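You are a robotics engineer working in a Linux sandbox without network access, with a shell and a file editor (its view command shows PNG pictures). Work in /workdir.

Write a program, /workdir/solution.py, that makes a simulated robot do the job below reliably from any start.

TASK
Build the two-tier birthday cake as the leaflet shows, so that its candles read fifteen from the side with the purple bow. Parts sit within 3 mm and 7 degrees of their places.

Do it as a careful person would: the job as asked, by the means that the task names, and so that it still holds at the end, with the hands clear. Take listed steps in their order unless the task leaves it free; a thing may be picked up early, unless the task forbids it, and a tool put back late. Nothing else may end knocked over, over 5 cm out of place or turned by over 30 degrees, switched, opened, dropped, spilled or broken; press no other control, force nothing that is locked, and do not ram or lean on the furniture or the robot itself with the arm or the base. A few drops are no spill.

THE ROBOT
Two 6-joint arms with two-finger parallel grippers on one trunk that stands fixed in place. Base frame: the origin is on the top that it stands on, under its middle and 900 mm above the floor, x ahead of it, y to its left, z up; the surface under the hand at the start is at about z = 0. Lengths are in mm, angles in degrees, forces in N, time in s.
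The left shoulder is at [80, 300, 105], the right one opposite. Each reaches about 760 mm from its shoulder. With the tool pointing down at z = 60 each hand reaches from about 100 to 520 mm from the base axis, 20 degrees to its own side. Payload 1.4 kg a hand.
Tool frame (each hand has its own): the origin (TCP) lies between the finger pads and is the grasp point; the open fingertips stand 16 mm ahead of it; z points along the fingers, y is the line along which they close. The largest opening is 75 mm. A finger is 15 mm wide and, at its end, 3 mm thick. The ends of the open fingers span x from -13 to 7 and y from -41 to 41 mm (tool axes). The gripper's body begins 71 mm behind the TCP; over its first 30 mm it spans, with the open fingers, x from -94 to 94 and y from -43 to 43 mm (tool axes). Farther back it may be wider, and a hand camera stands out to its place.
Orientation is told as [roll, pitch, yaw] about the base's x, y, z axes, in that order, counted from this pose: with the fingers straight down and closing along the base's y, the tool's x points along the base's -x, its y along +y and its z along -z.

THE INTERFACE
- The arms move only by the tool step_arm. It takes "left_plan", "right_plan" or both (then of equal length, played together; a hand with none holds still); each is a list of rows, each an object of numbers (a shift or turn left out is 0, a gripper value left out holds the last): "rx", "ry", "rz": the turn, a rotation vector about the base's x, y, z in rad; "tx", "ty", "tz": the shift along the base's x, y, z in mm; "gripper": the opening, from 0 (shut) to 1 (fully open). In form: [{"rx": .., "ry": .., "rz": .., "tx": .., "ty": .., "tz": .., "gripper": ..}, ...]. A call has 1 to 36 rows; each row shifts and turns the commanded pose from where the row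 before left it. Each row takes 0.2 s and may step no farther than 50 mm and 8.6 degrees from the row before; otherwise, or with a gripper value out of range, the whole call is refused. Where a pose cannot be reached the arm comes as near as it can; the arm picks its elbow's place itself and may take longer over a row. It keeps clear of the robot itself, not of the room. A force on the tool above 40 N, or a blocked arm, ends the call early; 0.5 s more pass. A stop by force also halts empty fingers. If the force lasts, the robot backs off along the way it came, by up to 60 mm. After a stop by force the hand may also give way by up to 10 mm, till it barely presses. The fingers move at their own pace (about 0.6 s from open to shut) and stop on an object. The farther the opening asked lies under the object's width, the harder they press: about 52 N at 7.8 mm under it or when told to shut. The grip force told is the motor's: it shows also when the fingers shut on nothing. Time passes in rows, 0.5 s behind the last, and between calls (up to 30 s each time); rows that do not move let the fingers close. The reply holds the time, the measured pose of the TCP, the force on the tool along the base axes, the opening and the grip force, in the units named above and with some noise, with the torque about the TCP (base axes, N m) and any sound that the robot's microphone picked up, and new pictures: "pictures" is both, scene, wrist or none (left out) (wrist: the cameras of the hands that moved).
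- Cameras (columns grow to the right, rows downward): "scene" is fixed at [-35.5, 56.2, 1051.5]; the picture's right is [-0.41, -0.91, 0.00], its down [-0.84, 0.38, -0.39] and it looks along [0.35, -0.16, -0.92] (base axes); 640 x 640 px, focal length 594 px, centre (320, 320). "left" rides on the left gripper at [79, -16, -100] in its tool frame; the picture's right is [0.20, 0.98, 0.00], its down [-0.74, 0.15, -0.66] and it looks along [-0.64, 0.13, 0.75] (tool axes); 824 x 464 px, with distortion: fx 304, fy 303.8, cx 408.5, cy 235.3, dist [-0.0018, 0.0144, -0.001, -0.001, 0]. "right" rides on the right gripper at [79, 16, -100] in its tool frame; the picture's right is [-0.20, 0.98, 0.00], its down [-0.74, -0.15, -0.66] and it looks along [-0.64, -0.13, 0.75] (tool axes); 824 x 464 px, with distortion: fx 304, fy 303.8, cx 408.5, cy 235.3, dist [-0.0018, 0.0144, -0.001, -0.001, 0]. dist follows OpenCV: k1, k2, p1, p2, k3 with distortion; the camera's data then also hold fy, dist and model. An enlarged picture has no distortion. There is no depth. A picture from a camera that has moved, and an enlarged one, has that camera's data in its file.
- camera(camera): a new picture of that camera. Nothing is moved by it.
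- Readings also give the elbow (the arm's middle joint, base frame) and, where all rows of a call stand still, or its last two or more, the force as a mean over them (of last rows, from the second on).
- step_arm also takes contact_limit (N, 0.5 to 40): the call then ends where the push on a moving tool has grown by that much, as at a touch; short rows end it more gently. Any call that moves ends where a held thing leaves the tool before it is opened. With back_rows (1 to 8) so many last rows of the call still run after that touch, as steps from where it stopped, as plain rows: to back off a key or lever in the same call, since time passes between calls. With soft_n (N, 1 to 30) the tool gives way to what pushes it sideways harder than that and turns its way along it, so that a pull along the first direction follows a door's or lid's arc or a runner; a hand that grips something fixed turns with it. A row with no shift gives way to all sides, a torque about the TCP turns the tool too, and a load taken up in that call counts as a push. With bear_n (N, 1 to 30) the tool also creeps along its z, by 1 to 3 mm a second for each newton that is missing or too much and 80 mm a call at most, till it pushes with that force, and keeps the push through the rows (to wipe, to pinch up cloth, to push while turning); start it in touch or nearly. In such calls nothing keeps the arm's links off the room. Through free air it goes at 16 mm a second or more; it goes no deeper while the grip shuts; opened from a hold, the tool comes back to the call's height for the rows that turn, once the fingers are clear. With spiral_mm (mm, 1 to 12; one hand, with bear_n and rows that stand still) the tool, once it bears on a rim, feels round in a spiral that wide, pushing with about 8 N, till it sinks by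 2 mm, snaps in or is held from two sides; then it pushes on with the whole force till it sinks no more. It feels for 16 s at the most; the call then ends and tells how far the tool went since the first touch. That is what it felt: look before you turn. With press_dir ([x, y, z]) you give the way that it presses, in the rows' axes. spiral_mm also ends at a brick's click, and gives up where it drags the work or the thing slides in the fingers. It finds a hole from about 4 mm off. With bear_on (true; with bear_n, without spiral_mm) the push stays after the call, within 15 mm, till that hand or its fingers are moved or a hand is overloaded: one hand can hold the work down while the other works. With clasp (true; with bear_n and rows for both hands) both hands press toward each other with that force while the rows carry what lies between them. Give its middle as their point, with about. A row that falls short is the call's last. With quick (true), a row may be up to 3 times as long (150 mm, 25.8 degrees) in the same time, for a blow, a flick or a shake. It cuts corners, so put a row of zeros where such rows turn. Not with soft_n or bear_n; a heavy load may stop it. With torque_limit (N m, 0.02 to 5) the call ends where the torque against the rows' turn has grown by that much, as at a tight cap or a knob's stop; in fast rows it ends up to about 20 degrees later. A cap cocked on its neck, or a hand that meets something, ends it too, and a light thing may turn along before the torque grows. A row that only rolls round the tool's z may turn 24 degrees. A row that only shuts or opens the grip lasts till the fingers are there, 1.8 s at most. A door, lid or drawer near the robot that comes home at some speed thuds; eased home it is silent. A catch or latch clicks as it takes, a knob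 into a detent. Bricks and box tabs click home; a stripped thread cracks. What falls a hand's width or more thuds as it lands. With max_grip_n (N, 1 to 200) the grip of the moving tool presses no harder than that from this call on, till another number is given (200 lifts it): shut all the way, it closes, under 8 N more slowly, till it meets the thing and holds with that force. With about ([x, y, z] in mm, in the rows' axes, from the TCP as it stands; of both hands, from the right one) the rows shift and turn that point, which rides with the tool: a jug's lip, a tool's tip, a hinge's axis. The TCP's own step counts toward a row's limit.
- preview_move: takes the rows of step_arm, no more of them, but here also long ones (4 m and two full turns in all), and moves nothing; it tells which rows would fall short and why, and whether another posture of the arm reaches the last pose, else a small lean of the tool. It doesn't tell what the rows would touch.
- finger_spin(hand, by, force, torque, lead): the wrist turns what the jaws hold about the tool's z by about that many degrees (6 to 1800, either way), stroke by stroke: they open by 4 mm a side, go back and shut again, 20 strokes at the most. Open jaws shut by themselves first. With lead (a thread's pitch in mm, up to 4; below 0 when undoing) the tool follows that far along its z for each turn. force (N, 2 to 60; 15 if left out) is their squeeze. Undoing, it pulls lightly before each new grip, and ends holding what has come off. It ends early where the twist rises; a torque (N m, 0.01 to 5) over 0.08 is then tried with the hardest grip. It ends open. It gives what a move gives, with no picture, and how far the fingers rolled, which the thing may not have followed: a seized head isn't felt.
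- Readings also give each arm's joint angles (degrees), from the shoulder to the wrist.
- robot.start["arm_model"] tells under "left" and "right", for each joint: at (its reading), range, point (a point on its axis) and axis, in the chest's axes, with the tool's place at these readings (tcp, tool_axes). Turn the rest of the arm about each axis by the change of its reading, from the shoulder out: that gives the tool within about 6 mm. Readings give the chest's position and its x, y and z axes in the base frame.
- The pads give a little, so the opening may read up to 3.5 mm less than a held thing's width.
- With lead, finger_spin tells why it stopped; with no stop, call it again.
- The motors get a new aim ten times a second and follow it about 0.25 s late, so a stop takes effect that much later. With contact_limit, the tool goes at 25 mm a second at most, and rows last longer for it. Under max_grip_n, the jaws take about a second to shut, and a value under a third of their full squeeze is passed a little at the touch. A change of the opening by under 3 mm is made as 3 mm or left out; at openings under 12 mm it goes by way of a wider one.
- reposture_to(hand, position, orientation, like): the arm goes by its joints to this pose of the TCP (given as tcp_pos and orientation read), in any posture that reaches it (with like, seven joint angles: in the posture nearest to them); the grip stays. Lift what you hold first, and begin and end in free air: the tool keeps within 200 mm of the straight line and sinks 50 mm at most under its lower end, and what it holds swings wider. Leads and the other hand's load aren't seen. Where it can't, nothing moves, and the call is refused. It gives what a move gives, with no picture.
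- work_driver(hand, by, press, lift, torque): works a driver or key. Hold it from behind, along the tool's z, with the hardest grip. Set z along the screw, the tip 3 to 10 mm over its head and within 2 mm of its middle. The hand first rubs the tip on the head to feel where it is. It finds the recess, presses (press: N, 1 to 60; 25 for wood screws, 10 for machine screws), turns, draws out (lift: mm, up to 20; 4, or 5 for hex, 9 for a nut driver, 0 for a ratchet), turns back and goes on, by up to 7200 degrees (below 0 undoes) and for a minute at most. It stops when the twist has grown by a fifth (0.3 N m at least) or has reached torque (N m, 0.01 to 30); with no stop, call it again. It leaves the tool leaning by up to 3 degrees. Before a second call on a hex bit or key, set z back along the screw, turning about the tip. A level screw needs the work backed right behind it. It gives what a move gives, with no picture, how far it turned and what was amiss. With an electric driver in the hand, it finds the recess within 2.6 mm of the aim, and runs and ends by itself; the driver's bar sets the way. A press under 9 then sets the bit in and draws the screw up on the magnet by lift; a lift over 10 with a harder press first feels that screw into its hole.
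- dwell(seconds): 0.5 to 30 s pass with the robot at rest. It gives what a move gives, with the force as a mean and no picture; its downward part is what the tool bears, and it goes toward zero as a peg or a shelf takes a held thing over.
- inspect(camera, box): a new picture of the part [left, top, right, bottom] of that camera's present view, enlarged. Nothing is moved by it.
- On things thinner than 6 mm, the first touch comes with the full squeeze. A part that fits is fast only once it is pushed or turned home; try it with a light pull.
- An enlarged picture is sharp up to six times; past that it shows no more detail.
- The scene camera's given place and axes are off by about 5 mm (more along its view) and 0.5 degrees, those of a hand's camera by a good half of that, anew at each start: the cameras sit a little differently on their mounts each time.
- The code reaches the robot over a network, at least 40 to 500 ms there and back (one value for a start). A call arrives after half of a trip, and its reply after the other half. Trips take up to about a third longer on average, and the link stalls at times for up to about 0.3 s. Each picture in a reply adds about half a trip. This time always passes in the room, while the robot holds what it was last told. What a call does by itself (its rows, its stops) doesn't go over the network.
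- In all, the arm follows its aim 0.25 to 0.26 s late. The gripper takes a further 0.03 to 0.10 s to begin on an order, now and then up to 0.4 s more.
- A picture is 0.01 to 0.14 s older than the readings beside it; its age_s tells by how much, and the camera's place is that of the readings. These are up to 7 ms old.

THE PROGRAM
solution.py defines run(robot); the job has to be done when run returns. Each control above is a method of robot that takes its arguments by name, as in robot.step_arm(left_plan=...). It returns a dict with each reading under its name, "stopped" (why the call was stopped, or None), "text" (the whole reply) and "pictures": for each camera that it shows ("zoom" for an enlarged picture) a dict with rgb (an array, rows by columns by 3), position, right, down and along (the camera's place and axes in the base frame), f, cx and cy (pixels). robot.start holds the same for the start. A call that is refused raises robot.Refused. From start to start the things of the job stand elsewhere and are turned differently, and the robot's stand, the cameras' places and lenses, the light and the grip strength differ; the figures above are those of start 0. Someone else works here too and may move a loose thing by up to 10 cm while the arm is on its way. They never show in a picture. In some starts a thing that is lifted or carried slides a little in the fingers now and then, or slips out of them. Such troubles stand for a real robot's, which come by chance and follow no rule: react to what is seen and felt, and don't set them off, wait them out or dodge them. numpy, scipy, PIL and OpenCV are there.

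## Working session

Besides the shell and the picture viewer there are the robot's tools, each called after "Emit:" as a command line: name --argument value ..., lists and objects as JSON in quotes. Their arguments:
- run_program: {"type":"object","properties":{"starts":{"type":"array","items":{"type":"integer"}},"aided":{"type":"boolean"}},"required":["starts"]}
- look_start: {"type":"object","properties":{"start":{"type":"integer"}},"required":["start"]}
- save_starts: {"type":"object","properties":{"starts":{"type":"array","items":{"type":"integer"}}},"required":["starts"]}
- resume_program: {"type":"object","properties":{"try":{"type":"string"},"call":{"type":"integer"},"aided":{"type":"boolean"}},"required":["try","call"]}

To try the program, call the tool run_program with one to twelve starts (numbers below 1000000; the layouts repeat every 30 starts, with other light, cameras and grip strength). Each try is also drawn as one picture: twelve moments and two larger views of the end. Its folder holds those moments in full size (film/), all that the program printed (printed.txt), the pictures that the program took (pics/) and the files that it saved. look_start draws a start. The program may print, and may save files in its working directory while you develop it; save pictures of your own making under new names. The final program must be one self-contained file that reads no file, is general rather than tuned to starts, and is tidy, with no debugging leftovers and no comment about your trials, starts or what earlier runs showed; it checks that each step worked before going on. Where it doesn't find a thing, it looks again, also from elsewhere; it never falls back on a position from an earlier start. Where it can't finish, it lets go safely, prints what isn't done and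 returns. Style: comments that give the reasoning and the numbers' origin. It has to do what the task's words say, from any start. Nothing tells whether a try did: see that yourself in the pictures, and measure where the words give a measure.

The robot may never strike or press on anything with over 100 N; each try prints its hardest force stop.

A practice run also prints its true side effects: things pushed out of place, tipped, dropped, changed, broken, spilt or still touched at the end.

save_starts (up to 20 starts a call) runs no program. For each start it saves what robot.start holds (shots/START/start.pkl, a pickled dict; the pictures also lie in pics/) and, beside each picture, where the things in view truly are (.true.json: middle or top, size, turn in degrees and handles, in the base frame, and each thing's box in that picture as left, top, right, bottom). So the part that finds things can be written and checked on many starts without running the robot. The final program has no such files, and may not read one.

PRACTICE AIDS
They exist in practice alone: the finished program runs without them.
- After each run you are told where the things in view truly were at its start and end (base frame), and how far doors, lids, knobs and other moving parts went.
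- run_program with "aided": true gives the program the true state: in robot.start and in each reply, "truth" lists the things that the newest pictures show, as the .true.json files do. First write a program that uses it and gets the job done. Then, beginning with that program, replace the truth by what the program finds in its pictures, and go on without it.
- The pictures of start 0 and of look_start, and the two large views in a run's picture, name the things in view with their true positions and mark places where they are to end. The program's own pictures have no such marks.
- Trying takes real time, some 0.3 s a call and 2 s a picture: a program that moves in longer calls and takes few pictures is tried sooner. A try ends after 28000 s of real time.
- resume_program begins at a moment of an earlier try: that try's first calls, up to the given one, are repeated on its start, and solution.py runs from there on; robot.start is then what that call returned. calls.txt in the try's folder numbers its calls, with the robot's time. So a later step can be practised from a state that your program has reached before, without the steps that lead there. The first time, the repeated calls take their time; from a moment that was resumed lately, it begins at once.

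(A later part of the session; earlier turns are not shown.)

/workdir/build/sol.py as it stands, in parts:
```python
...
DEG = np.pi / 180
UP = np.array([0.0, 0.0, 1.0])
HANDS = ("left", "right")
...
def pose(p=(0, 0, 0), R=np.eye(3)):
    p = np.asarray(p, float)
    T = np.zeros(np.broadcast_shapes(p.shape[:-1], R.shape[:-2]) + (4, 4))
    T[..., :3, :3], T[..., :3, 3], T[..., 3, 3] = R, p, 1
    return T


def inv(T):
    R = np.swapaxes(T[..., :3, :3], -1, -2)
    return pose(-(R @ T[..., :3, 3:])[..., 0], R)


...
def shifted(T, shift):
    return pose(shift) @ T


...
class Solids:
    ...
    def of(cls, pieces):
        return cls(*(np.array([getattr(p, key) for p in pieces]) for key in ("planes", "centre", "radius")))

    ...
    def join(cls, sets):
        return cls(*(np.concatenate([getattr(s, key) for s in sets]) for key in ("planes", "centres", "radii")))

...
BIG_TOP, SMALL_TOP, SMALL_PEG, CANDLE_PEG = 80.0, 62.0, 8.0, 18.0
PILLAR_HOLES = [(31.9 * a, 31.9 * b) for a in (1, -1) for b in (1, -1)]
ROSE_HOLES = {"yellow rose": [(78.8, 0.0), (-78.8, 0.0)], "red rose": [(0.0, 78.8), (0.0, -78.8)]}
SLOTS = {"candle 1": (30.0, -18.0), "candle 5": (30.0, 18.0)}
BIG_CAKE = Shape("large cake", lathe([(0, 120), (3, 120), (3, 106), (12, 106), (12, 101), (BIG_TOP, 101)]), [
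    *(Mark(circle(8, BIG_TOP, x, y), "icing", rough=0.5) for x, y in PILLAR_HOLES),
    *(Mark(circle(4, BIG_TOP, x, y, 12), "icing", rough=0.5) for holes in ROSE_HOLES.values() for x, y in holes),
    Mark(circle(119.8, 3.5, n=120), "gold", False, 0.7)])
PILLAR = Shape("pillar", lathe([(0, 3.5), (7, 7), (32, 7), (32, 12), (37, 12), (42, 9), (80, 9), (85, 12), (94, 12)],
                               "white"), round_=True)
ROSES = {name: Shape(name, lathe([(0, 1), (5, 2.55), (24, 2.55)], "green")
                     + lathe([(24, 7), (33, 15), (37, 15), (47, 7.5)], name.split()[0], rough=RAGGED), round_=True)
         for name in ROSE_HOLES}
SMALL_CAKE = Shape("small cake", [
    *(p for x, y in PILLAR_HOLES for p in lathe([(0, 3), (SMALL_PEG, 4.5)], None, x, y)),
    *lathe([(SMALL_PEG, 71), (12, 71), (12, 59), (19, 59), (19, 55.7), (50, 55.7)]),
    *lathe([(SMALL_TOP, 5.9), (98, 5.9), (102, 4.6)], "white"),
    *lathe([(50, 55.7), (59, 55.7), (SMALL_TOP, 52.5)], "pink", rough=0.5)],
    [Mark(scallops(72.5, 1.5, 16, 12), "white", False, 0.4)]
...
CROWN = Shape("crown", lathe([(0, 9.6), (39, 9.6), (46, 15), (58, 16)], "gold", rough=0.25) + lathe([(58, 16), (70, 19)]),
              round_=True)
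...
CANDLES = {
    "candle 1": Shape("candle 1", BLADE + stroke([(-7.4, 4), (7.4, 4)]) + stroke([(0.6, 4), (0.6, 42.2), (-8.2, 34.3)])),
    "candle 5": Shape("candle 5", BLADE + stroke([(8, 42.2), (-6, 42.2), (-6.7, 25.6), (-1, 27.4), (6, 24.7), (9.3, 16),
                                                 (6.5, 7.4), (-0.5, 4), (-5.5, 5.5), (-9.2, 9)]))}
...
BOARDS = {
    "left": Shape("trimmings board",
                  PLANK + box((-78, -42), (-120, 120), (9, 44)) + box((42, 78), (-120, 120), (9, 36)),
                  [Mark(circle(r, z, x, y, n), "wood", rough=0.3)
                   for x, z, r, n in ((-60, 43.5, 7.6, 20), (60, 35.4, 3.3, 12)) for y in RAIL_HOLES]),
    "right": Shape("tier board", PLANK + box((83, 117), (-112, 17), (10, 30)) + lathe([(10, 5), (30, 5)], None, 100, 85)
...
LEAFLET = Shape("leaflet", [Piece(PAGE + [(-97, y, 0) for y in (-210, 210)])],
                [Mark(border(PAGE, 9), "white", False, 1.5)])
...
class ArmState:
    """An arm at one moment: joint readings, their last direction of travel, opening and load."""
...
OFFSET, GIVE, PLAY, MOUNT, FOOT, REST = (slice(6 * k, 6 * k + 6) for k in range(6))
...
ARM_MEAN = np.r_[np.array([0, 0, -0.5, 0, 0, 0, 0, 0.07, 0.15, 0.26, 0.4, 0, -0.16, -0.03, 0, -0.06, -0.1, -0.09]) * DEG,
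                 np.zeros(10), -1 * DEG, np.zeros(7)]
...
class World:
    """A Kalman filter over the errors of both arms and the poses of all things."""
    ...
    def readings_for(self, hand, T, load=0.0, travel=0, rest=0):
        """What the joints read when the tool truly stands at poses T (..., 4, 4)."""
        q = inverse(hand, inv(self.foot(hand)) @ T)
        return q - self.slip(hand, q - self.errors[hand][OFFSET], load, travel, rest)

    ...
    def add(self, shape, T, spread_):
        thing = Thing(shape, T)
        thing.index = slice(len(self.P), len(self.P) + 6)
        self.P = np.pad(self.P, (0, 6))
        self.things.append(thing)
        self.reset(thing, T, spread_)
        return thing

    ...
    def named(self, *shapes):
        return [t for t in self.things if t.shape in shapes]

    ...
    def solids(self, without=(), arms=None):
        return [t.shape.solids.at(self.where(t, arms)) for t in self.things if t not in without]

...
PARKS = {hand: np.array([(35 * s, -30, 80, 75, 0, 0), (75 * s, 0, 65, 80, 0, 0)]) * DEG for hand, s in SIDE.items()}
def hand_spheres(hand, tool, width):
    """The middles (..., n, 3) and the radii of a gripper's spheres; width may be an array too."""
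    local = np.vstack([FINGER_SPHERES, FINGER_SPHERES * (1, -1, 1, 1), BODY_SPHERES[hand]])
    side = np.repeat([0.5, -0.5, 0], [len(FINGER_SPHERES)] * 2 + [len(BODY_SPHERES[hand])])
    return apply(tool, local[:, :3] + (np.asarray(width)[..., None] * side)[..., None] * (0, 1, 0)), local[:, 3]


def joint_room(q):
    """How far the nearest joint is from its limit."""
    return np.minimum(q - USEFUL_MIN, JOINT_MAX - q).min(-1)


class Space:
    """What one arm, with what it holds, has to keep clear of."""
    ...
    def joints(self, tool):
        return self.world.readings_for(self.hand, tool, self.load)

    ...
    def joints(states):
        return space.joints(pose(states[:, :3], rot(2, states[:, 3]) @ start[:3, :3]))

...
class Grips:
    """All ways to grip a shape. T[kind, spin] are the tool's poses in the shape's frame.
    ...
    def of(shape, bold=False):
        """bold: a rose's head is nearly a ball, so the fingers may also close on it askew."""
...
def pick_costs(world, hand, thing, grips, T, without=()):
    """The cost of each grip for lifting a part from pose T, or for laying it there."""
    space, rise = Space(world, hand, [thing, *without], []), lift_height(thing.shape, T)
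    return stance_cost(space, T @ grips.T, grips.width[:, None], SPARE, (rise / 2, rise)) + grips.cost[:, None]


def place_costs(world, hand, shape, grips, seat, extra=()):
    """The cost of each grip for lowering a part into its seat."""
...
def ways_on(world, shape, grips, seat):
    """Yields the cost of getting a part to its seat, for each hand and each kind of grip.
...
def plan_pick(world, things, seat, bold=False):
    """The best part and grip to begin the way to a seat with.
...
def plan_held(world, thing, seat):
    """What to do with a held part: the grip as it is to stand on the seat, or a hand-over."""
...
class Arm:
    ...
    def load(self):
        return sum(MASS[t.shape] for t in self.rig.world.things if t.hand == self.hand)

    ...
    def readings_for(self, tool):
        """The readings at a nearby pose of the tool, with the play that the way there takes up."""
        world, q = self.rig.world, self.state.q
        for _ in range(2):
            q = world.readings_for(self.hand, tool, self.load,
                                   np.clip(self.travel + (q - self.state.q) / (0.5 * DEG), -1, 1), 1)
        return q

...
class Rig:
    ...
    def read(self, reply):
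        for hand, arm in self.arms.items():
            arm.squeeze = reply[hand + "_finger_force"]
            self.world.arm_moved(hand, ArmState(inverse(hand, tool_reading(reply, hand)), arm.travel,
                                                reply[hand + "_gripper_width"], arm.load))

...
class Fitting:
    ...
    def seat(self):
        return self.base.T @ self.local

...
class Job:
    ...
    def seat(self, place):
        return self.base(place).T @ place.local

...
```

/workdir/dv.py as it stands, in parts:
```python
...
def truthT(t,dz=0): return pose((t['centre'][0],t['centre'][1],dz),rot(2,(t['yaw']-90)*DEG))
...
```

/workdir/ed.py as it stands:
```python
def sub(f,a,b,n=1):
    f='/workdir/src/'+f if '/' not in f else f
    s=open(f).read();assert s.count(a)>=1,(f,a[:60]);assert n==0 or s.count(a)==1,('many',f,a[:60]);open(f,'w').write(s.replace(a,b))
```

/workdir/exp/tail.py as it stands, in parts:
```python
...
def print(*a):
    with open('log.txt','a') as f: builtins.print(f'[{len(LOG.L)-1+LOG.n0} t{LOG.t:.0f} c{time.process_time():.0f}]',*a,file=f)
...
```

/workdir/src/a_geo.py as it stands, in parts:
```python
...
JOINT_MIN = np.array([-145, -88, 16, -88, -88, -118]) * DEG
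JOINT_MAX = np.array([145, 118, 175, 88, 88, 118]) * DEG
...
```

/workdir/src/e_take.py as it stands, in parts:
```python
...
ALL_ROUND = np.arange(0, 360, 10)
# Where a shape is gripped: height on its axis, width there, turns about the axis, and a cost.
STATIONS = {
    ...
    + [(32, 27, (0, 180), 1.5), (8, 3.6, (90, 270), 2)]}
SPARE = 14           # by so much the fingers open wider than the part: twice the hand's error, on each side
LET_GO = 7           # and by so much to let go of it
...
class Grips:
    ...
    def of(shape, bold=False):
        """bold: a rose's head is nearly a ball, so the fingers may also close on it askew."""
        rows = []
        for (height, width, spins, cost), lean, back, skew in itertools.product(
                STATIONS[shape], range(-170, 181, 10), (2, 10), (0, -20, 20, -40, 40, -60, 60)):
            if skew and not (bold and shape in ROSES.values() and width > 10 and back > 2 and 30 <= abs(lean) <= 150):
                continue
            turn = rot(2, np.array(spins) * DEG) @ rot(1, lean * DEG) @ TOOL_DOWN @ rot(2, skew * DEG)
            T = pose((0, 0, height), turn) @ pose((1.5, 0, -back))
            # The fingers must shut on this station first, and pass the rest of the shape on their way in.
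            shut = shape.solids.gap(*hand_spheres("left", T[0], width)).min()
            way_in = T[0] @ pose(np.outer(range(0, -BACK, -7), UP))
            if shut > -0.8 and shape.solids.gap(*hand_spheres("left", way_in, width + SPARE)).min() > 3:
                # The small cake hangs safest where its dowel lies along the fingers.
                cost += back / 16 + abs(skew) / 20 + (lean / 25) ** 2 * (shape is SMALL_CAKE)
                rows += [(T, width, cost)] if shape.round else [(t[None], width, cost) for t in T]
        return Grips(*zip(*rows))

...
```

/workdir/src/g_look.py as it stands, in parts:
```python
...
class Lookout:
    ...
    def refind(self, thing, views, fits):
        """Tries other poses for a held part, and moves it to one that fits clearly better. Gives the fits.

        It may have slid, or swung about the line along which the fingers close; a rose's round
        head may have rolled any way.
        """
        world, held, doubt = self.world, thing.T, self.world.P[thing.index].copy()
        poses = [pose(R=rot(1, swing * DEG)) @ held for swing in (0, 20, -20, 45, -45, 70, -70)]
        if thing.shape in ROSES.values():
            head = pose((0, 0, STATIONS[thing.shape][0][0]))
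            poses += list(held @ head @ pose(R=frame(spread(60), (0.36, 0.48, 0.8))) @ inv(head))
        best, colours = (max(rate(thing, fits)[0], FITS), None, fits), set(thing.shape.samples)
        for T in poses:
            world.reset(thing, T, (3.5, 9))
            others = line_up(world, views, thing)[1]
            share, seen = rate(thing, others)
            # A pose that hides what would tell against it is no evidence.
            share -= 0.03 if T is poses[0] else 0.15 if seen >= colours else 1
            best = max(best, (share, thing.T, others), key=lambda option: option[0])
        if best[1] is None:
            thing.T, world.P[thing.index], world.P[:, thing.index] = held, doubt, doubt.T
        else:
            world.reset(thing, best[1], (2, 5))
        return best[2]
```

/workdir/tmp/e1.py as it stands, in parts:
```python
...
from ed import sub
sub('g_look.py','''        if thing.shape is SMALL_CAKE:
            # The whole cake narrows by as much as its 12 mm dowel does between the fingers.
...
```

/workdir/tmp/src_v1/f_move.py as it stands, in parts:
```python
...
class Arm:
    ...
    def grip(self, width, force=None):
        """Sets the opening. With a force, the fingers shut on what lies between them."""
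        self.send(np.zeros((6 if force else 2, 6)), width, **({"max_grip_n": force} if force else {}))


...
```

```bash
cd /workdir; cat > tmp/syn.py <<'E'
import sys;sys.path.insert(0,'/workdir')
from rp import *
LOG=None
TR=pickle.load(open('/workdir/tmp/truth30.pkl','rb'))
def synth(s,seed=0,stage=6):
    T=TR[s];rng=np.random.default_rng(seed*100+s)
    w=World({h:ArmState(PARKS[h][0],np.zeros(6),10) for h in HANDS})
    if seed:
        for h in HANDS: w.errors[h][OFFSET]=ARM_MEAN[OFFSET]+rng.standard_normal(6)*np.array([.4,.4,.4,2.2,1.8,2.8])*DEG
    g=lambda n:[t for t in T if n in t['name']][0]
    big=w.add(BIG_CAKE,truthT(g('large')),(1,1))
    for n,sh in (('trimmings b',BOARDS['left']),('tier b',BOARDS['right']),('leaflet',LEAFLET)): w.add(sh,truthT(g(n)),(1,1))
    for x,y in PILLAR_HOLES: w.add(PILLAR,big.T@pose((x,y,48)),(1,1))
    for n,hs in ROSE_HOLES.items():
        for x,y in hs: w.add(ROSES[n],big.T@pose((x,y,56)),(1,1))
    sm=w.add(SMALL_CAKE,big.T@pose((0,0,134)) if stage>4 else truthT(g('small'),22),(1,1))
    if stage>5: w.add(CROWN,sm.T@pose((0,0,62)),(1,1))
    for n,k in (('one c','candle 1'),('five c','candle 5')): w.add(CANDLES[k],truthT(g(n),12),(1,1))
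    return w
def desc(p): return f"{p.hand[0]}:w{p.width:.0f},z{(p.grip@pose((0,0,0)))[2,3]:.0f},l{np.arccos(np.clip(-p.grip[2,2],-1,1))/DEG:.0f}"
def chain_(w,thing,seat):
    p=plan_pick(w,[thing],seat)
    if p.cost>=20: p=min([p,plan_pick(w,[thing],seat,True)],key=lambda p:p.cost)
    if p.cost==np.inf: return np.inf,'NO GRIP'
    c=p.cost;out=[desc(p)];at=thing.T
    for _ in range(5):
        if thing.hand: w.arms[thing.hand]=ArmState(PARKS[thing.hand][0],np.zeros(6),10)
        w.arms[p.hand]=ArmState(w.readings_for(p.hand,shifted(at,40*UP)@p.grip),np.zeros(6),p.width-.7);thing.hand=p.hand;thing.T=inv(p.grip)
        p=plan_held(w,thing,seat)
        if p.cost==np.inf: out.append('STUCK');c=np.inf;break
        if p.at is None: out.append('put %.1f'%p.cost);break
        at=p.at;out.append(desc(p)+'(%.0f)'%p.cost)
    else: c=np.inf
    w.arms[thing.hand]=ArmState(PARKS[thing.hand][0],np.zeros(6),10);thing.hand=None;thing.T=seat
    return c,' '.join(out)
if __name__=='__main__':
  seeds=[int(a) for a in sys.argv[1].split(',')];ls=[int(a) for a in sys.argv[2].split(',')] if len(sys.argv)>2 else range(30)
  for s in ls:
    for seed in seeds:
        w=synth(s,seed);sm=w.named(SMALL_CAKE)[0];t=time.time()
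        seats={n:sm.T@pose((x,y,SMALL_TOP-CANDLE_PEG)) for n,(x,y) in SLOTS.items()}
        def cost(n): return min(place_costs(w,h,CANDLES[n],Grips.of(CANDLES[n]),seats[n],[CANDLES[m].solids.at(seats[m]) for m in seats if m!=n]).min() for h in HANDS)
        o=''
        for n in sorted(seats,key=cost,reverse=True):
            c,d=chain_(w,w.named(CANDLES[n])[0],seats[n]);o+=f' | {n[-1]} {c:.1f} {d}'
        print(s,seed,round(np.arctan2(sm.T[1,0],sm.T[0,0])/DEG),o,flush=True)
E
time python3 tmp/syn.py 0
```

```text
0 0 -179  | 5 14.1 r:w12,z36,l40 put 6.1 | 1 inf NO GRIP
1 0 177  | 1 2.3 l:w12,z46,l60 put 1.2 | 5 13.3 r:w12,z59,l0 l:w12,z21,l120(12) r:w12,z61,l60(7) put 1.5
2 0 177  | 1 2.3 l:w12,z46,l60 put 1.2 | 5 12.3 r:w12,z59,l10 l:w12,z21,l120(12) r:w12,z61,l60(7) put 1.5
3 0 -90  | 1 inf NO GRIP | 5 14.6 r:w12,z44,l0 l:w4,z-1,l140(15) r:w27,z37,l50(8) put 1.5
4 0 176  | 5 16.6 r:w12,z42,l50 l:w4,z-1,l140(17) r:w27,z37,l50(10) put 3.5 | 1 3.1 l:w12,z46,l60 put 1.2
5 0 99  | 1 inf NO GRIP | 5 12.2 r:w12,z57,l60 l:w12,z18,l150(12) r:w12,z61,l60(7) put 1.5
6 0 173  | 5 17.5 r:w12,z44,l10 l:w4,z0,l130(18) r:w27,z32,l60(18) put 7.3 | 1 inf NO GRIP
7 0 -2  | 1 inf NO GRIP | 5 14.5 r:w12,z66,l20 l:w12,z40,l90(12) put 1.6
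8 0 177  | 1 11.8 r:w12,z62,l40 l:w12,z30,l80(10) put 2.7 | 5 12.2 r:w12,z59,l10 l:w12,z21,l120(12) r:w12,z61,l60(7) put 1.5
9 0 -177  | 1 2.3 l:w12,z46,l60 put 1.2 | 5 13.6 r:w12,z59,l0 l:w12,z18,l140(12) r:w12,z61,l60(7) put 1.5
10 0 179  | 5 11.3 r:w27,z37,l50 put 1.7 | 1 inf NO GRIP
11 0 -179  | 5 14.1 r:w12,z36,l40 put 6.4 | 1 4.3 l:w12,z46,l60 put 1.2
12 0 -178  | 5 7.5 r:w12,z44,l40 put 5.2 | 1 inf NO GRIP
13 0 175  | 5 12.3 r:w12,z58,l20 l:w12,z18,l150(12) r:w12,z61,l60(7) put 1.5 | 1 2.3 l:w12,z46,l60 put 1.2
14 0 177  | 5 12.9 r:w12,z59,l10 l:w27,z34,l90(12) r:w12,z61,l60(8) put 1.5 | 1 2.3 l:w12,z46,l60 put 1.2
15 0 85  | 1 inf NO GRIP | 5 14.1 r:w12,z44,l10 l:w4,z-1,l150(14) r:w12,z46,l60(8) put 2.7
16 0 179  | 5 12.5 r:w12,z59,l10 l:w12,z18,l140(12) r:w12,z61,l60(7) put 1.5 | 1 inf NO GRIP
17 0 92  | 1 inf NO GRIP | 5 inf NO GRIP
18 0 92  | 1 inf NO GRIP | 5 8.2 r:w12,z44,l40 put 4.8
19 0 -175  | 5 6.9 r:w27,z39,l40 put 1.5 | 1 inf NO GRIP
20 0 5  | 1 inf NO GRIP | 5 14.5 r:w12,z66,l20 l:w12,z40,l90(12) put 1.6
21 0 174  | 5 12.8 r:w12,z59,l10 l:w12,z18,l140(12) r:w12,z59,l70(7) put 1.7 | 1 4.3 l:w12,z46,l60 put 1.2
22 0 177  | 5 23.5 r:w12,z44,l10 l:w4,z-2,l170(24) r:w27,z32,l50(17) put 9.9 | 1 inf NO GRIP
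23 0 173  | 5 12.7 r:w12,z59,l10 l:w12,z18,l140(12) r:w12,z61,l60(7) put 1.5 | 1 17.8 l:w12,z56,l40 put 10.2
24 0 -178  | 5 10.1 r:w27,z39,l40 put 4.7 | 1 5.4 l:w12,z46,l60 put 1.2
25 0 -178  | 5 14.6 r:w12,z44,l10 l:w4,z0,l130(15) r:w27,z38,l60(13) put 6.4 | 1 inf NO GRIP
26 0 -178  | 1 11.8 l:w12,z62,l40 put 4.6 | 5 12.8 r:w12,z59,l0 l:w12,z18,l150(12) r:w12,z61,l60(7) put 1.5
27 0 176  | 5 23.1 r:w12,z44,l10 l:w4,z-2,l170(24) r:w27,z32,l50(17) put 9.5 | 1 inf NO GRIP
28 0 -178  | 5 14.7 r:w12,z44,l10 l:w4,z0,l130(15) r:w27,z40,l50(11) put 4.4 | 1 inf NO GRIP
29 0 -9  | 5 15.4 r:w12,z67,l20 l:w12,z27,l80(14) put 5.6 | 1 12.6 r:w12,z44,l0 l:w4,z0,l130(13) r:w12,z46,l60(7) put 1.2
real	1m2.427s
user	1m1.465s
sys	0m0.936s
```

```bash
cd /workdir; cat > tmp/s2.py <<'E'
import sys;sys.path.insert(0,'/workdir');sys.path.insert(0,'/workdir/tmp')
from syn import *
s=int(sys.argv[1]);n='candle '+sys.argv[2]
w=synth(s);sm=w.named(SMALL_CAKE)[0];x,y=SLOTS[n];seat=sm.T@pose((x,y,SMALL_TOP-CANDLE_PEG))
t=w.named(CANDLES[n])[0];G=Grips.of(t.shape)
if len(sys.argv)>3:
    m='candle '+sys.argv[3];w.named(CANDLES[m])[0].T=sm.T@pose((*SLOTS[m],SMALL_TOP-CANDLE_PEG))
print(len(G.T),JOINT_MIN/DEG,JOINT_MAX/DEG)
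def nm(k):
    T=G.T[k,0];p=T@pose((0,0,0));return f"w{G.width[k]:.0f} z{T[2,3]:.0f} dir({T[0,2]:+.2f},{T[1,2]:+.2f},{T[2,2]:+.2f}) x({T[0,0]:+.1f},{T[1,0]:+.1f},{T[2,0]:+.1f})"
on=list(ways_on(w,t.shape,G,seat))
for h in HANDS:
    pc=pick_costs(w,h,t,G,t.T)[:,0]
    print(h,'picks',np.isfinite(pc).sum(),'onward',[int(np.isfinite(o[h]).sum()) for o in on])
    for k in np.argsort(pc)[:8]:
        if pc[k]<np.inf: print('  pick',nm(k),'%.1f'%pc[k],[round(float(o[h][k]),1) for o in on],(w.readings_for(h,t.T@G.T[k,0])/DEG).round())
    for k in np.argsort(on[0][h])[:6]:
        if on[0][h][k]<np.inf: print('  put ',nm(k),'%.1f'%on[0][h][k],(w.readings_for(h,seat@G.T[k,0])/DEG).round())
E
python3 tmp/s2.py 0 1 5; python3 tmp/s2.py 20 1; sed -n 85,180p src/a_geo.py
```

```text
442 [-145.  -88.   16.  -88.  -88. -118.] [145. 118. 175.  88.  88. 118.]
left picks 0 onward [33, 33, 269, 269]
  put  w12 z44 dir(+0.00,+0.94,-0.34) x(-0.0,-0.3,-0.9) 1.6 [-51. -11. 118.   7. -36. -14.]
  put  w12 z46 dir(+0.00,+0.87,-0.50) x(-0.0,-0.5,-0.9) 1.7 [-53.  -6. 105.  26. -31. -19.]
  put  w12 z42 dir(+0.00,+0.98,-0.17) x(-0.0,-0.2,-1.0) 1.8 [-49. -13. 129. -14. -40.  -7.]
  put  w12 z40 dir(+0.00,+1.00,-0.00) x(-0.0,-0.0,-1.0) 2.1 [-47. -12. 139. -38. -42.   1.]
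  put  w12 z59 dir(+0.00,+0.87,-0.50) x(-0.0,-0.5,-0.9) 2.4 [-53.  -5. 102.  29. -31. -19.]
  put  w12 z39 dir(+0.00,+0.98,+0.17) x(+0.0,+0.2,-1.0) 2.4 [-47.  -5. 147. -66. -41.  10.]
right picks 68 onward [0, 72, 72, 98]
  pick w12 z44 dir(+0.00,+0.00,-1.00) x(-0.0,-1.0,+0.0) 0.2 [inf, inf, inf, inf] [-25. -27. 141.  66.  -0. -66.]
  pick w12 z44 dir(-0.00,-0.17,-0.98) x(-0.0,-1.0,+0.2) 0.2 [inf, inf, inf, inf] [-35. -21. 140.  67.   8. -56.]
  pick w12 z44 dir(+0.00,+0.17,-0.98) x(+0.0,+1.0,+0.2) 0.3 [inf, inf, inf, inf] [ 20. -26. 143.  67.  -9.  68.]
  pick w12 z44 dir(+0.00,+0.17,-0.98) x(-0.0,-1.0,-0.2) 0.3 [inf, inf, inf, inf] [-14. -30. 142.  67. -10. -77.]
  pick w12 z44 dir(+0.00,+0.00,-1.00) x(+0.0,+1.0,+0.0) 0.3 [inf, inf, inf, inf] [  9. -30. 143.  68.   0.  80.]
  pick w12 z44 dir(+0.00,+0.34,-0.94) x(+0.0,+0.9,+0.3) 0.3 [inf, inf, inf, inf] [ 29. -19. 143.  67. -17.  58.]
  pick w12 z44 dir(-0.00,-0.34,-0.94) x(-0.0,-0.9,+0.3) 0.4 [inf, inf, inf, inf] [-42. -13. 139.  68.  14. -48.]
  pick w12 z44 dir(-0.00,-0.17,-0.98) x(+0.0,+1.0,-0.2) 0.7 [inf, inf, inf, inf] [ -3. -30. 142.  70.  10.  93.]
442 [-145.  -88.   16.  -88.  -88. -118.] [145. 118. 175.  88.  88. 118.]
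left picks 0 onward [0, 0, 0, 0]
right picks 48 onward [0, 0, 0, 0]
  pick w12 z44 dir(+0.00,+0.00,-1.00) x(-0.0,-1.0,+0.0) 0.2 [inf, inf, inf, inf] [-36. -23. 139.  65.  -1. -52.]
  pick w12 z44 dir(+0.00,+0.17,-0.98) x(-0.0,-1.0,-0.2) 0.2 [inf, inf, inf, inf] [-27. -30. 141.  64.  -9. -60.]
  pick w12 z44 dir(-0.00,-0.17,-0.98) x(-0.0,-1.0,+0.2) 0.3 [inf, inf, inf, inf] [-44. -16. 137.  67.   6. -44.]
  pick w12 z57 dir(+0.00,+0.17,-0.98) x(-0.0,-1.0,-0.2) 0.5 [inf, inf, inf, inf] [-27. -30. 139.  67.  -9. -61.]
  pick w12 z44 dir(+0.00,+0.17,-0.98) x(+0.0,+1.0,+0.2) 0.5 [inf, inf, inf, inf] [  8. -32. 146.  68. -10.  84.]
  pick w12 z44 dir(+0.00,+0.00,-1.00) x(+0.0,+1.0,+0.0) 0.6 [inf, inf, inf, inf] [ -5. -33. 144.  70.  -0.  97.]
  pick w12 z57 dir(+0.00,+0.00,-1.00) x(-0.0,-1.0,+0.0) 0.6 [inf, inf, inf, inf] [-36. -24. 137.  68.  -1. -52.]
  pick w12 z52 dir(+0.00,+0.17,-0.98) x(-0.0,-1.0,-0.2) 0.6 [inf, inf, inf, inf] [-27. -30. 140.  66.  -9. -61.]
    x = unit(cross(np.asarray(y, float), z))
    return np.stack(np.broadcast_arrays(x, cross(z, x), z), -1)


def angle_between(a, b):
    return np.arccos(np.clip((unit(a) * unit(b)).sum(-1), -1, 1))


def spread(n):
    """n directions spread evenly over the sphere (a Fibonacci spiral)."""
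    z = 1 - (2 * np.arange(n) + 1) / n
    a = np.arange(n) * np.pi * (3 - np.sqrt(5))
    return np.c_[np.sqrt(1 - z * z) * np.cos(a), np.sqrt(1 - z * z) * np.sin(a), z]


# ---------------------------------------------------------------- kinematics
# The chain of robot.start["arm_model"] in closed form. The joints are, for both arms alike:
# swing, shoulder, elbow, wrist pitch, wrist yaw, roll. The third reading is always 0.

BASE = {hand: np.array([60.0, 300.0 * SIDE[hand], 0.0]) for hand in HANDS}
SHOULDER_OUT, SHOULDER_UP, UPPER_ARM, WRIST_LINK = 20.0, 105.0, 264.0, 74.0
FOREARM, FOREARM_BEND = np.hypot(245.0, 60.0), np.arctan2(60.0, 245.0)
WRIST_TO_TCP = np.array([44.1, 0.0, 166.0])
TOOL_DOWN = np.diag([-1.0, 1.0, -1.0])
JOINT_MIN = np.array([-145, -88, 16, -88, -88, -118]) * DEG
JOINT_MAX = np.array([145, 118, 175, 88, 88, 118]) * DEG

# The hand cameras' nominal poses in the tool frame, from the data sheet.
CAMERA = {hand: pose((78.6, -16.35 * s, -100), frame((-0.643, 0.1333 * s, 0.754), (-0.738, 0.153 * s, -0.657)))
          for hand, s in SIDE.items()}


def chain(hand, q):
    """The tool's pose and the places of shoulder, elbow, wrist pitch joint and wrist."""
    q = np.asarray(q, float)
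    bend = q[..., 1] + q[..., 2] - FOREARM_BEND
    pitch = np.pi - q[..., 1] - q[..., 2] - q[..., 3]
    zero = np.zeros_like(pitch)
    out = np.stack([zero + SHOULDER_OUT, UPPER_ARM * np.sin(q[..., 1]), FOREARM * np.sin(bend),
                    WRIST_LINK * np.sin(pitch)], -1).cumsum(-1)
    high = np.stack([zero + SHOULDER_UP, UPPER_ARM * np.cos(q[..., 1]), FOREARM * np.cos(bend),
                     -WRIST_LINK * np.cos(pitch)], -1).cumsum(-1)
    points = BASE[hand] + np.stack([out * np.cos(q[..., :1]), out * np.sin(q[..., :1]), high], -1)
    R = rot(2, q[..., 0]) @ rot(1, -pitch) @ rot(0, q[..., 4]) @ rot(2, q[..., 5]) @ TOOL_DOWN
    return pose(points[..., 3, :] + R @ WRIST_TO_TCP, R), points


def forward(hand, q):
    return chain(hand, q)[0]


def inverse(hand, T):
    """Joint angles for tool poses. Out of reach, the elbow comes out beyond its limit."""
    R = T[..., :3, :3]
    wrist = T[..., :3, 3] - R @ WRIST_TO_TCP - BASE[hand]
    swing = np.arctan2(wrist[..., 1], wrist[..., 0])
    M = rot(2, -swing) @ R @ TOOL_DOWN
    yaw = np.arcsin(np.clip(-M[..., 1, 2], -1, 1))
    roll = np.arctan2(M[..., 1, 0], M[..., 1, 1])
    pitch = np.arctan2(-M[..., 0, 2], M[..., 2, 2])
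    out = np.hypot(wrist[..., 0], wrist[..., 1]) - SHOULDER_OUT - WRIST_LINK * np.sin(pitch)
    high = wrist[..., 2] - SHOULDER_UP + WRIST_LINK * np.cos(pitch)
    cosine = (out ** 2 + high ** 2 - UPPER_ARM ** 2 - FOREARM ** 2) / (2 * UPPER_ARM * FOREARM)
    fold = np.arccos(np.clip(cosine, -1, 1))
    shoulder = np.arctan2(out, high) - np.arctan2(FOREARM * np.sin(fold), UPPER_ARM + FOREARM * np.cos(fold))
    elbow = fold + FOREARM_BEND
    return np.stack([swing, shoulder, elbow, np.pi - pitch - shoulder - elbow, yaw, roll], -1)


def joint_twists(hand, q, T):
    """6 x 6: the twist, in the axes and about the origin of pose T, of a turn of each joint."""
    tool, points = chain(hand, q)
    swing = rot(2, q[0])
    yaw_axis = (swing @ rot(1, q[1] + q[2] + q[3] - np.pi))[:, 0]
    axes = np.array([UP, swing[:, 1], swing[:, 1], swing[:, 1], yaw_axis, -tool[:3, 2]])
    through = np.vstack([BASE[hand], points, points[3]])
    return np.hstack([cross(axes, T[:3, 3] - through) @ T[:3, :3], axes @ T[:3, :3]]).T


def weight_torques(q, load):
    """Rough torques (N m) of the arm's weight and a load (kg) at the TCP, one for each joint.

    The masses are guesses for an arm of this size: the filter fits each joint's give to them.
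    """
    tool, points = chain("left", q)
    middles = (points[..., :-1, :] + points[..., 1:, :]) / 2
    gripper = tool[..., :3, 3] - tool[..., :3, :3] @ np.array([39.0, 0.0, 106.0])
    centres = np.concatenate([middles, gripper[..., None, :], tool[..., None, :3, 3]], -2)
    masses = np.array([1.3, 1.0, 0.45, 0.9, load])
    swing = rot(2, q[..., 0])
    yaw_axis = (swing @ rot(1, q[..., 1] + q[..., 2] + q[..., 3] - np.pi))[..., 0]
    torques = np.zeros(q.shape)
    for k in range(4):
        moment = masses[k:] @ (centres[..., k:, :] - points[..., k:k + 1, :])
        torques[..., k + 1] = (cross(moment, -UP) * (yaw_axis if k == 3 else swing[..., 1])).sum(-1)
    return torques * 9.81e-3
```

```bash
cd /workdir; cat > tmp/s3.py <<'E'
import sys;sys.path.insert(0,'/workdir');sys.path.insert(0,'/workdir/tmp')
from syn import *
def grips(shape,stations,leans=range(-170,171,10),backs=(2,10)):
    R=[]
    for (h,wd,spins),l,b in itertools.product(stations,leans,backs):
        for sp in spins: R.append((pose((0,0,h),rot(2,sp*DEG)@rot(1,l*DEG)@TOOL_DOWN)@pose((1.5,0,-b)),wd,(h,sp,l,b)))
    return R
def evalg(w,h,G,seat,hs=(0,13,26)):
    T=np.array([g[0] for g in G]);wd=np.array([g[1] for g in G]);sp=Space(w,h,[],[]);room=np.full(len(T),99.);gap=room.copy()
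    for k,(z,b) in enumerate([(z,0) for z in hs]+[(0,17),(0,35)]):
        tool=shifted(seat@T@pose((0,0,-b)),z*UP);q=sp.joints(tool);room=np.minimum(room,joint_room(q)/DEG)
        m,r=hand_spheres(h,tool,wd+7*(z==0));gap=np.minimum(gap,sp.solids.gap(m,r,12).min(1))
    return room,gap
for s in [int(a) for a in sys.argv[1].split(',')]:
  for n in SLOTS:
    w=synth(s);sm=w.named(SMALL_CAKE)[0];seat=sm.T@pose((*SLOTS[n],SMALL_TOP-CANDLE_PEG));o=''
    for name,st in (('face',[(z,12,(90,270)) for z in (28,35,42,55)]),('f5',[(z,12,(85,95,265,275)) for z in (28,35,42,55)]),('sk30',[(z,14,(60,120,240,300)) for z in (35,42,55)]),('edge',[(z,23 if '1' in n else 27,(0,180)) for z in (26,32,42,55)])):
        G=grips(CANDLES[n],st);o+=f' | {name}'
        for h in HANDS:
            room,gap=evalg(w,h,G,seat);k=np.argmax(np.minimum(room-2,3*gap))
            o+=f' {h[0]} {room[k]:.0f}°/{gap[k]:.0f} {G[k][2][0]},{G[k][2][2]}' if room[k]>-3 and gap[k]>-3 else f' {h[0]} -'
    print(s,n[-1],round(np.arctan2(sm.T[1,0],sm.T[0,0])/DEG),o)
E
python3 tmp/s3.py 7,20,29,3,5,15,17,18,0,6,22,27,19,2
```

```text
7 1 -2  | face l 43°/-3 28,-90 r - | f5 l 37°/0 28,-90 r -2°/-1 28,50 | sk30 l 11°/5 35,-80 r 23°/4 35,-70 | edge l - r -
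7 5 -2  | face l 45°/10 42,-70 r - | f5 l 40°/10 42,-70 r - | sk30 l 42°/8 35,-90 r - | edge l - r -
20 1 5  | face l 45°/-3 28,-90 r - | f5 l 44°/0 28,-90 r -2°/-1 28,50 | sk30 l 16°/5 35,-80 r 23°/4 35,-70 | edge l - r -
20 5 5  | face l 52°/10 42,-70 r - | f5 l 46°/10 42,-70 r - | sk30 l 37°/8 35,-90 r - | edge l - r -
29 1 -9  | face l 25°/-3 28,-90 r 35°/9 35,-60 | f5 l 18°/0 28,-90 r 33°/9 42,-70 | sk30 l -3°/2 35,50 r 27°/6 35,-80 | edge l - r -
29 5 -9  | face l 29°/10 42,-70 r 19°/-3 28,-90 | f5 l 34°/9 42,-70 r 16°/0 28,-90 | sk30 l 22°/8 35,-90 r 4°/2 35,50 | edge l - r -
3 1 -90  | face l - r - | f5 l - r - | sk30 l - r 29°/12 42,-60 | edge l - r 35°/10 42,-60
3 5 -90  | face l - r - | f5 l - r - | sk30 l - r 20°/6 42,-90 | edge l - r 33°/10 42,-60
5 1 99  | face l - r 17°/-2 28,-90 | f5 l -0°/0 28,-90 r 15°/0 28,-90 | sk30 l 28°/7 35,-90 r 5°/2 35,50 | edge l 58°/10 42,-60 r -
5 5 99  | face l - r 28°/10 42,-70 | f5 l 1°/-1 42,70 r 34°/9 42,-70 | sk30 l 41°/12 42,-60 r 20°/6 35,-80 | edge l 60°/10 42,-60 r -
15 1 85  | face l 7°/-3 28,-90 r 1°/-2 28,-90 | f5 l 13°/0 28,-90 r 9°/-2 28,-80 | sk30 l 42°/7 35,-90 r - | edge l 46°/10 42,-60 r -
15 5 85  | face l 21°/6 35,-70 r 12°/5 35,-60 | f5 l 23°/8 55,-70 r 20°/6 35,-70 | sk30 l 53°/12 42,-60 r 27°/6 35,-80 | edge l 49°/10 42,-60 r -
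17 1 92  | face l - r - | f5 l - r - | sk30 l 23°/6 42,-90 r - | edge l 50°/10 42,-60 r -
17 5 92  | face l - r - | f5 l - r -1°/2 35,30 | sk30 l -0°/-0 55,-30 r 22°/6 35,-80 | edge l 51°/10 42,-60 r -
18 1 92  | face l 5°/-3 28,-90 r 9°/-2 28,-90 | f5 l 11°/0 28,-90 r 4°/0 28,-90 | sk30 l 25°/7 35,-90 r - | edge l 39°/10 42,-60 r -
18 5 92  | face l 20°/6 35,-70 r 22°/9 35,-60 | f5 l 24°/9 35,-60 r 30°/8 35,-60 | sk30 l 51°/12 42,-60 r 22°/8 35,-90 | edge l 42°/10 42,-60 r -
0 1 -179  | face l 48°/10 42,-70 r 1°/-2 28,-90 | f5 l 54°/10 42,-70 r 7°/0 28,-90 | sk30 l 62°/12 42,-60 r 27°/5 35,-80 | edge l 3°/3 32,50 r 12°/4 42,-60
0 5 -179  | face l 33°/-2 28,-90 r 11°/5 35,-60 | f5 l 31°/0 28,-90 r 19°/6 35,-70 | sk30 l 30°/7 35,-90 r 39°/12 42,-60 | edge l 2°/0 32,60 r 12°/3 42,-60
6 1 173  | face l 44°/10 42,-70 r - | f5 l 50°/10 42,-70 r 2°/-2 28,-80 | sk30 l 63°/12 42,-60 r 20°/5 35,-80 | edge l 20°/6 32,-70 r 6°/2 32,-60
6 5 173  | face l 42°/-2 28,-90 r - | f5 l 45°/0 28,-90 r 2°/1 35,-50 | sk30 l 41°/7 35,-90 r 27°/11 42,-70 | edge l 12°/6 32,-70 r 5°/4 42,-50
22 1 177  | face l 52°/10 42,-70 r - | f5 l 59°/10 42,-70 r - | sk30 l 63°/12 42,-60 r 19°/5 35,-80 | edge l 3°/1 32,70 r 3°/0 32,-50
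22 5 177  | face l 43°/-2 28,-90 r - | f5 l 41°/0 28,-90 r - | sk30 l 40°/7 35,-90 r 20°/6 35,-70 | edge l -2°/-1 42,80 r 3°/0 32,-50
27 1 176  | face l 51°/10 42,-70 r - | f5 l 57°/10 42,-70 r - | sk30 l 63°/12 42,-60 r 20°/5 35,-80 | edge l 9°/5 32,-80 r 4°/0 32,-50
27 5 176  | face l 45°/-2 28,-90 r - | f5 l 43°/0 28,-90 r - | sk30 l 41°/7 35,-90 r 18°/6 42,-60 | edge l 1°/3 42,80 r 4°/0 32,-50
19 1 -175  | face l 57°/10 42,-70 r - | f5 l 64°/10 42,-70 r - | sk30 l 61°/12 42,-60 r 15°/5 35,-80 | edge l - r 28°/10 42,-60
19 5 -175  | face l 45°/-2 28,-90 r - | f5 l 45°/0 28,-90 r - | sk30 l 45°/7 35,-90 r 20°/6 35,-70 | edge l - r 31°/9 42,-70
2 1 177  | face l 19°/6 35,-70 r 32°/-2 28,-90 | f5 l 22°/9 35,-60 r 30°/0 28,-90 | sk30 l 45°/12 42,-60 r 27°/7 35,-90 | edge l 21°/8 55,-70 r 5°/1 32,70
2 5 177  | face l 5°/-2 28,-90 r 45°/10 42,-70 | f5 l 11°/0 28,-90 r 51°/10 42,-70 | sk30 l 28°/5 35,-80 r 62°/12 42,-60 | edge l 20°/8 55,-70 r 8°/3 32,-70
```

```bash
cd /workdir; cat tmp/pv.py; grep -E "^\[(7[4-9][0-9]|8[0-2][0-9]) " runs/027_start198/log.txt | grep "see" | cut -c1-140 | head -24
```

```text
# python3 tmp/pv.py RUN call call ... : the pictures of these calls
import sys,pickle,glob,os,numpy as np
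from PIL import Image,ImageDraw
d='/workdir/runs/'+sys.argv[1];L=pickle.load(open(d+'/log.pkl','rb'));fs={};want=[int(a) for a in sys.argv[2:]];ims={}
t=open(d+'/log.txt').readline();n0=int(t[1:].split()[0]) if 'checkpoint' in t and len(L)<max(want) else 0
for f in sorted(glob.glob(d+'/pics/*.png'),key=lambda f:int(os.path.basename(f).split('_')[0])): fs.setdefault(os.path.basename(f)[:-4].split('_',1)[1],[]).append(f)
for i,(n,k,r) in enumerate(L):
    for c in r['pictures']:
        f=fs[c].pop(0)
        if i+n0 in want: im=Image.open(f).convert('RGB').resize((660,372));ImageDraw.Draw(im).text((5,5),f'{i+n0} {c}',fill=(255,255,0));ims[i+n0]=np.array(im)
ims=[ims[w] for w in want if w in ims]
if len(ims)%2: ims.append(ims[0]*0)
if os.path.exists('/workdir/tmp/a.png'): os.remove('/workdir/tmp/a.png')
Image.fromarray(np.vstack([np.hstack(ims[i:i+2]) for i in range(0,len(ims),2)])).save('/workdir/tmp/a.png')
[741 t1241 c115]   see l candle 1 right 0.96 n88/94 s2.9 [-0.9 -1.5 -0.6  5.9 -4.6  0.1] err [-0.9  1.2  0. ] tilt 147/147
[741 t1241 c115]   see r candle 1 right 1.00 n28/64 s0.7 [-0.1  0.3  0.1  0.   0.1 -0.1] err [-0.7  1.1 -0.1] tilt 147/147
[745 t1245 c115]   see l candle 1 right 0.95 n92/96 s1.5 [-0.3  0.3 -0.2  0.2 -0.4  0.7] err [-0.4  0.8  1. ] tilt 147/147
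[763 t1275 c116]   see l candle 1 right 0.98 n95/96 s1.3 [ 0.3 -0.6  0.8  1.   0.1  0.6] err [ 0.2  1.1 -0.2] tilt 89/88
[763 t1275 c116]   see r candle 1 right 1.00 n25/62 s0.7 [-0.2 -0.   0.1 -0.1  0.4 -0.3] err [ 0.3  1.2 -0.4] tilt 88/88
[767 t1279 c116]   see l candle 1 right 0.96 n93/95 s1.2 [0.2 0.  0.3 0.3 0.  0.3] err [-0.2  1.3 -0.1] tilt 88/88
[782 t1302 c116]   see l candle 1 right 0.96 n93/95 s1.1 [-0.1 -0.6 -0.3 -0.1 -0.2 -1.1] err [-0.   1.2 -0.9] tilt 121/120
[782 t1302 c116]   see r candle 1 right 1.00 n24/70 s1.0 [ 0.1  0.3 -0.2  0.2  0.   0.4] err [ 0.1  1.1 -0.8] tilt 121/120
[785 t1304 c117]   see l candle 1 right 0.99 n92/95 s0.7 [-0.1 -0.   0.1 -0.3 -0.1 -0.4] err [0.3 1.8 0.1] tilt 121/120
[801 t1330 c117]   see l candle 1 right 0.99 n93/96 s1.4 [-0.7 -0.3 -0.3  1.3 -0.3  2.1] err [-0.6  1.  -0.1] tilt 143/142
[801 t1330 c117]   see r candle 1 right 0.96 n26/69 s1.9 [ 0.1 -0.2 -0.1  0.  -1.  -1.1] err [-0.8  1.4  0.2] tilt 143/142
[804 t1332 c118]   see l candle 1 right 0.98 n92/96 s1.3 [-0.1 -0.2 -0.2  0.3  0.3  0.8] err [-1.1  1.4  1.1] tilt 144/142
[820 t1362 c118]   see l candle 1 right 0.92 n92/94 s1.4 [-0.3  0.3 -0.  -1.1  0.7  2.5] err [-1.4  0.7  0.7] tilt 143/141
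[820 t1362 c118]   see r candle 1 right 1.00 n27/64 s1.8 [ 0.6  0.2 -0.2 -0.1 -0.2 -1.6] err [-1.6  1.   1.2] tilt 143/141
[825 t1367 c118]   see l candle 1 right 0.89 n91/95 s2.2 [-0.5  0.2 -0.3 -0.5  0.1 -1.4] err [-0.7  1.4  1.2] tilt 142/141
```

```bash
cd /workdir; cp -r src src_bak_2230; cat > tmp/e2.py <<'E'
import sys;sys.path.insert(0,'/workdir')
from ed import sub
s=open('/workdir/src/e_take.py').read()
a=s.index('# Where a shape is gripped');b=s.index('SPARE = 14')
sub('e_take.py',s[a:b],'''FACES, EDGES = (90, 270), (0, 180)
# Where a shape is gripped: the point (y, z) between the fingers, its width there, turns about its axis, and a cost.
STATIONS = {
    PILLAR: [((0, z), width, ALL_ROUND, cost) for z, width, cost in ((89, 24, 0), (68, 18, 0), (56, 18, 0.2), (16, 14, 1))],
    SMALL_CAKE: [((0, 85), 12, ALL_ROUND + 5, 0)],
    CROWN: [((0, z), width, ALL_ROUND, cost) for z, width, cost in ((52, 31, 0.5), (62, 36, 1), (24, 19.2, 0), (10, 19.2, 0.5))],
    **dict.fromkeys(ROSES.values(), [((0, 35), 30, ALL_ROUND, 0), ((0, 10), 5.1, ALL_ROUND, 1)]),
    CANDLES["candle 1"]: [((0, z), 12, FACES, cost) for z, cost in ((22, 0.5), (29, 0.5), (42, 0), (57, 0.3))]
    + [((-3.8, 52), 17, EDGES, 1), ((0, 22), 23, EDGES, 1.5), ((0, 8), 3.6, FACES, 1.5), ((0, 8), 10, EDGES, 2)],
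    CANDLES["candle 5"]: [((0, z), 12, FACES, cost) for z, cost in ((22, 0.5), (29, 0.5), (43, 0), (59, 0.3))]
    + [((0.6, 58), 23, EDGES, 1.5), ((0, 31), 26.7, EDGES, 1), ((0, 8), 3.6, FACES, 1.5), ((0, 8), 10, EDGES, 2)]}
''')
sub('e_take.py','for (height, width, spins, cost), lean','for (point, width, spins, cost), lean')
sub('e_take.py','T = pose((0, 0, height), turn) @ pose((1.5, 0, -back))','T = pose((0, *point), turn) @ pose((1.5, 0, -back))')
sub('g_look.py','head = pose((0, 0, STATIONS[thing.shape][0][0]))','head = pose((0, *STATIONS[thing.shape][0][0]))')
E
python3 tmp/e2.py; grep -n "rows = \[\]" -A18 src/e_take.py
```

```text
38:        rows = []
39-        for (point, width, spins, cost), lean, back, skew in itertools.product(
40-                STATIONS[shape], range(-170, 181, 10), (2, 10), (0, -20, 20, -40, 40, -60, 60)):
41-            if skew and not (bold and shape in ROSES.values() and width > 10 and back > 2 and 30 <= abs(lean) <= 150):
42-                continue
43-            turn = rot(2, np.array(spins) * DEG) @ rot(1, lean * DEG) @ TOOL_DOWN @ rot(2, skew * DEG)
44-            T = pose((0, *point), turn) @ pose((1.5, 0, -back))
45-            # The fingers must shut on this station first, and pass the rest of the shape on their way in.
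46-            shut = shape.solids.gap(*hand_spheres("left", T[0], width)).min()
47-            way_in = T[0] @ pose(np.outer(range(0, -BACK, -7), UP))
48-            if shut > -0.8 and shape.solids.gap(*hand_spheres("left", way_in, width + SPARE)).min() > 3:
49-                # The small cake hangs safest where its dowel lies along the fingers.
50-                cost += back / 16 + abs(skew) / 20 + (lean / 25) ** 2 * (shape is SMALL_CAKE)
51-                rows += [(T, width, cost)] if shape.round else [(t[None], width, cost) for t in T]
52-        return Grips(*zip(*rows))
53-
54-    @classmethod
55-    def present(cls, thing, width):
56-        """The grip that a part is held with. The holes' play lets it go in leaning by 3 degrees."""
```

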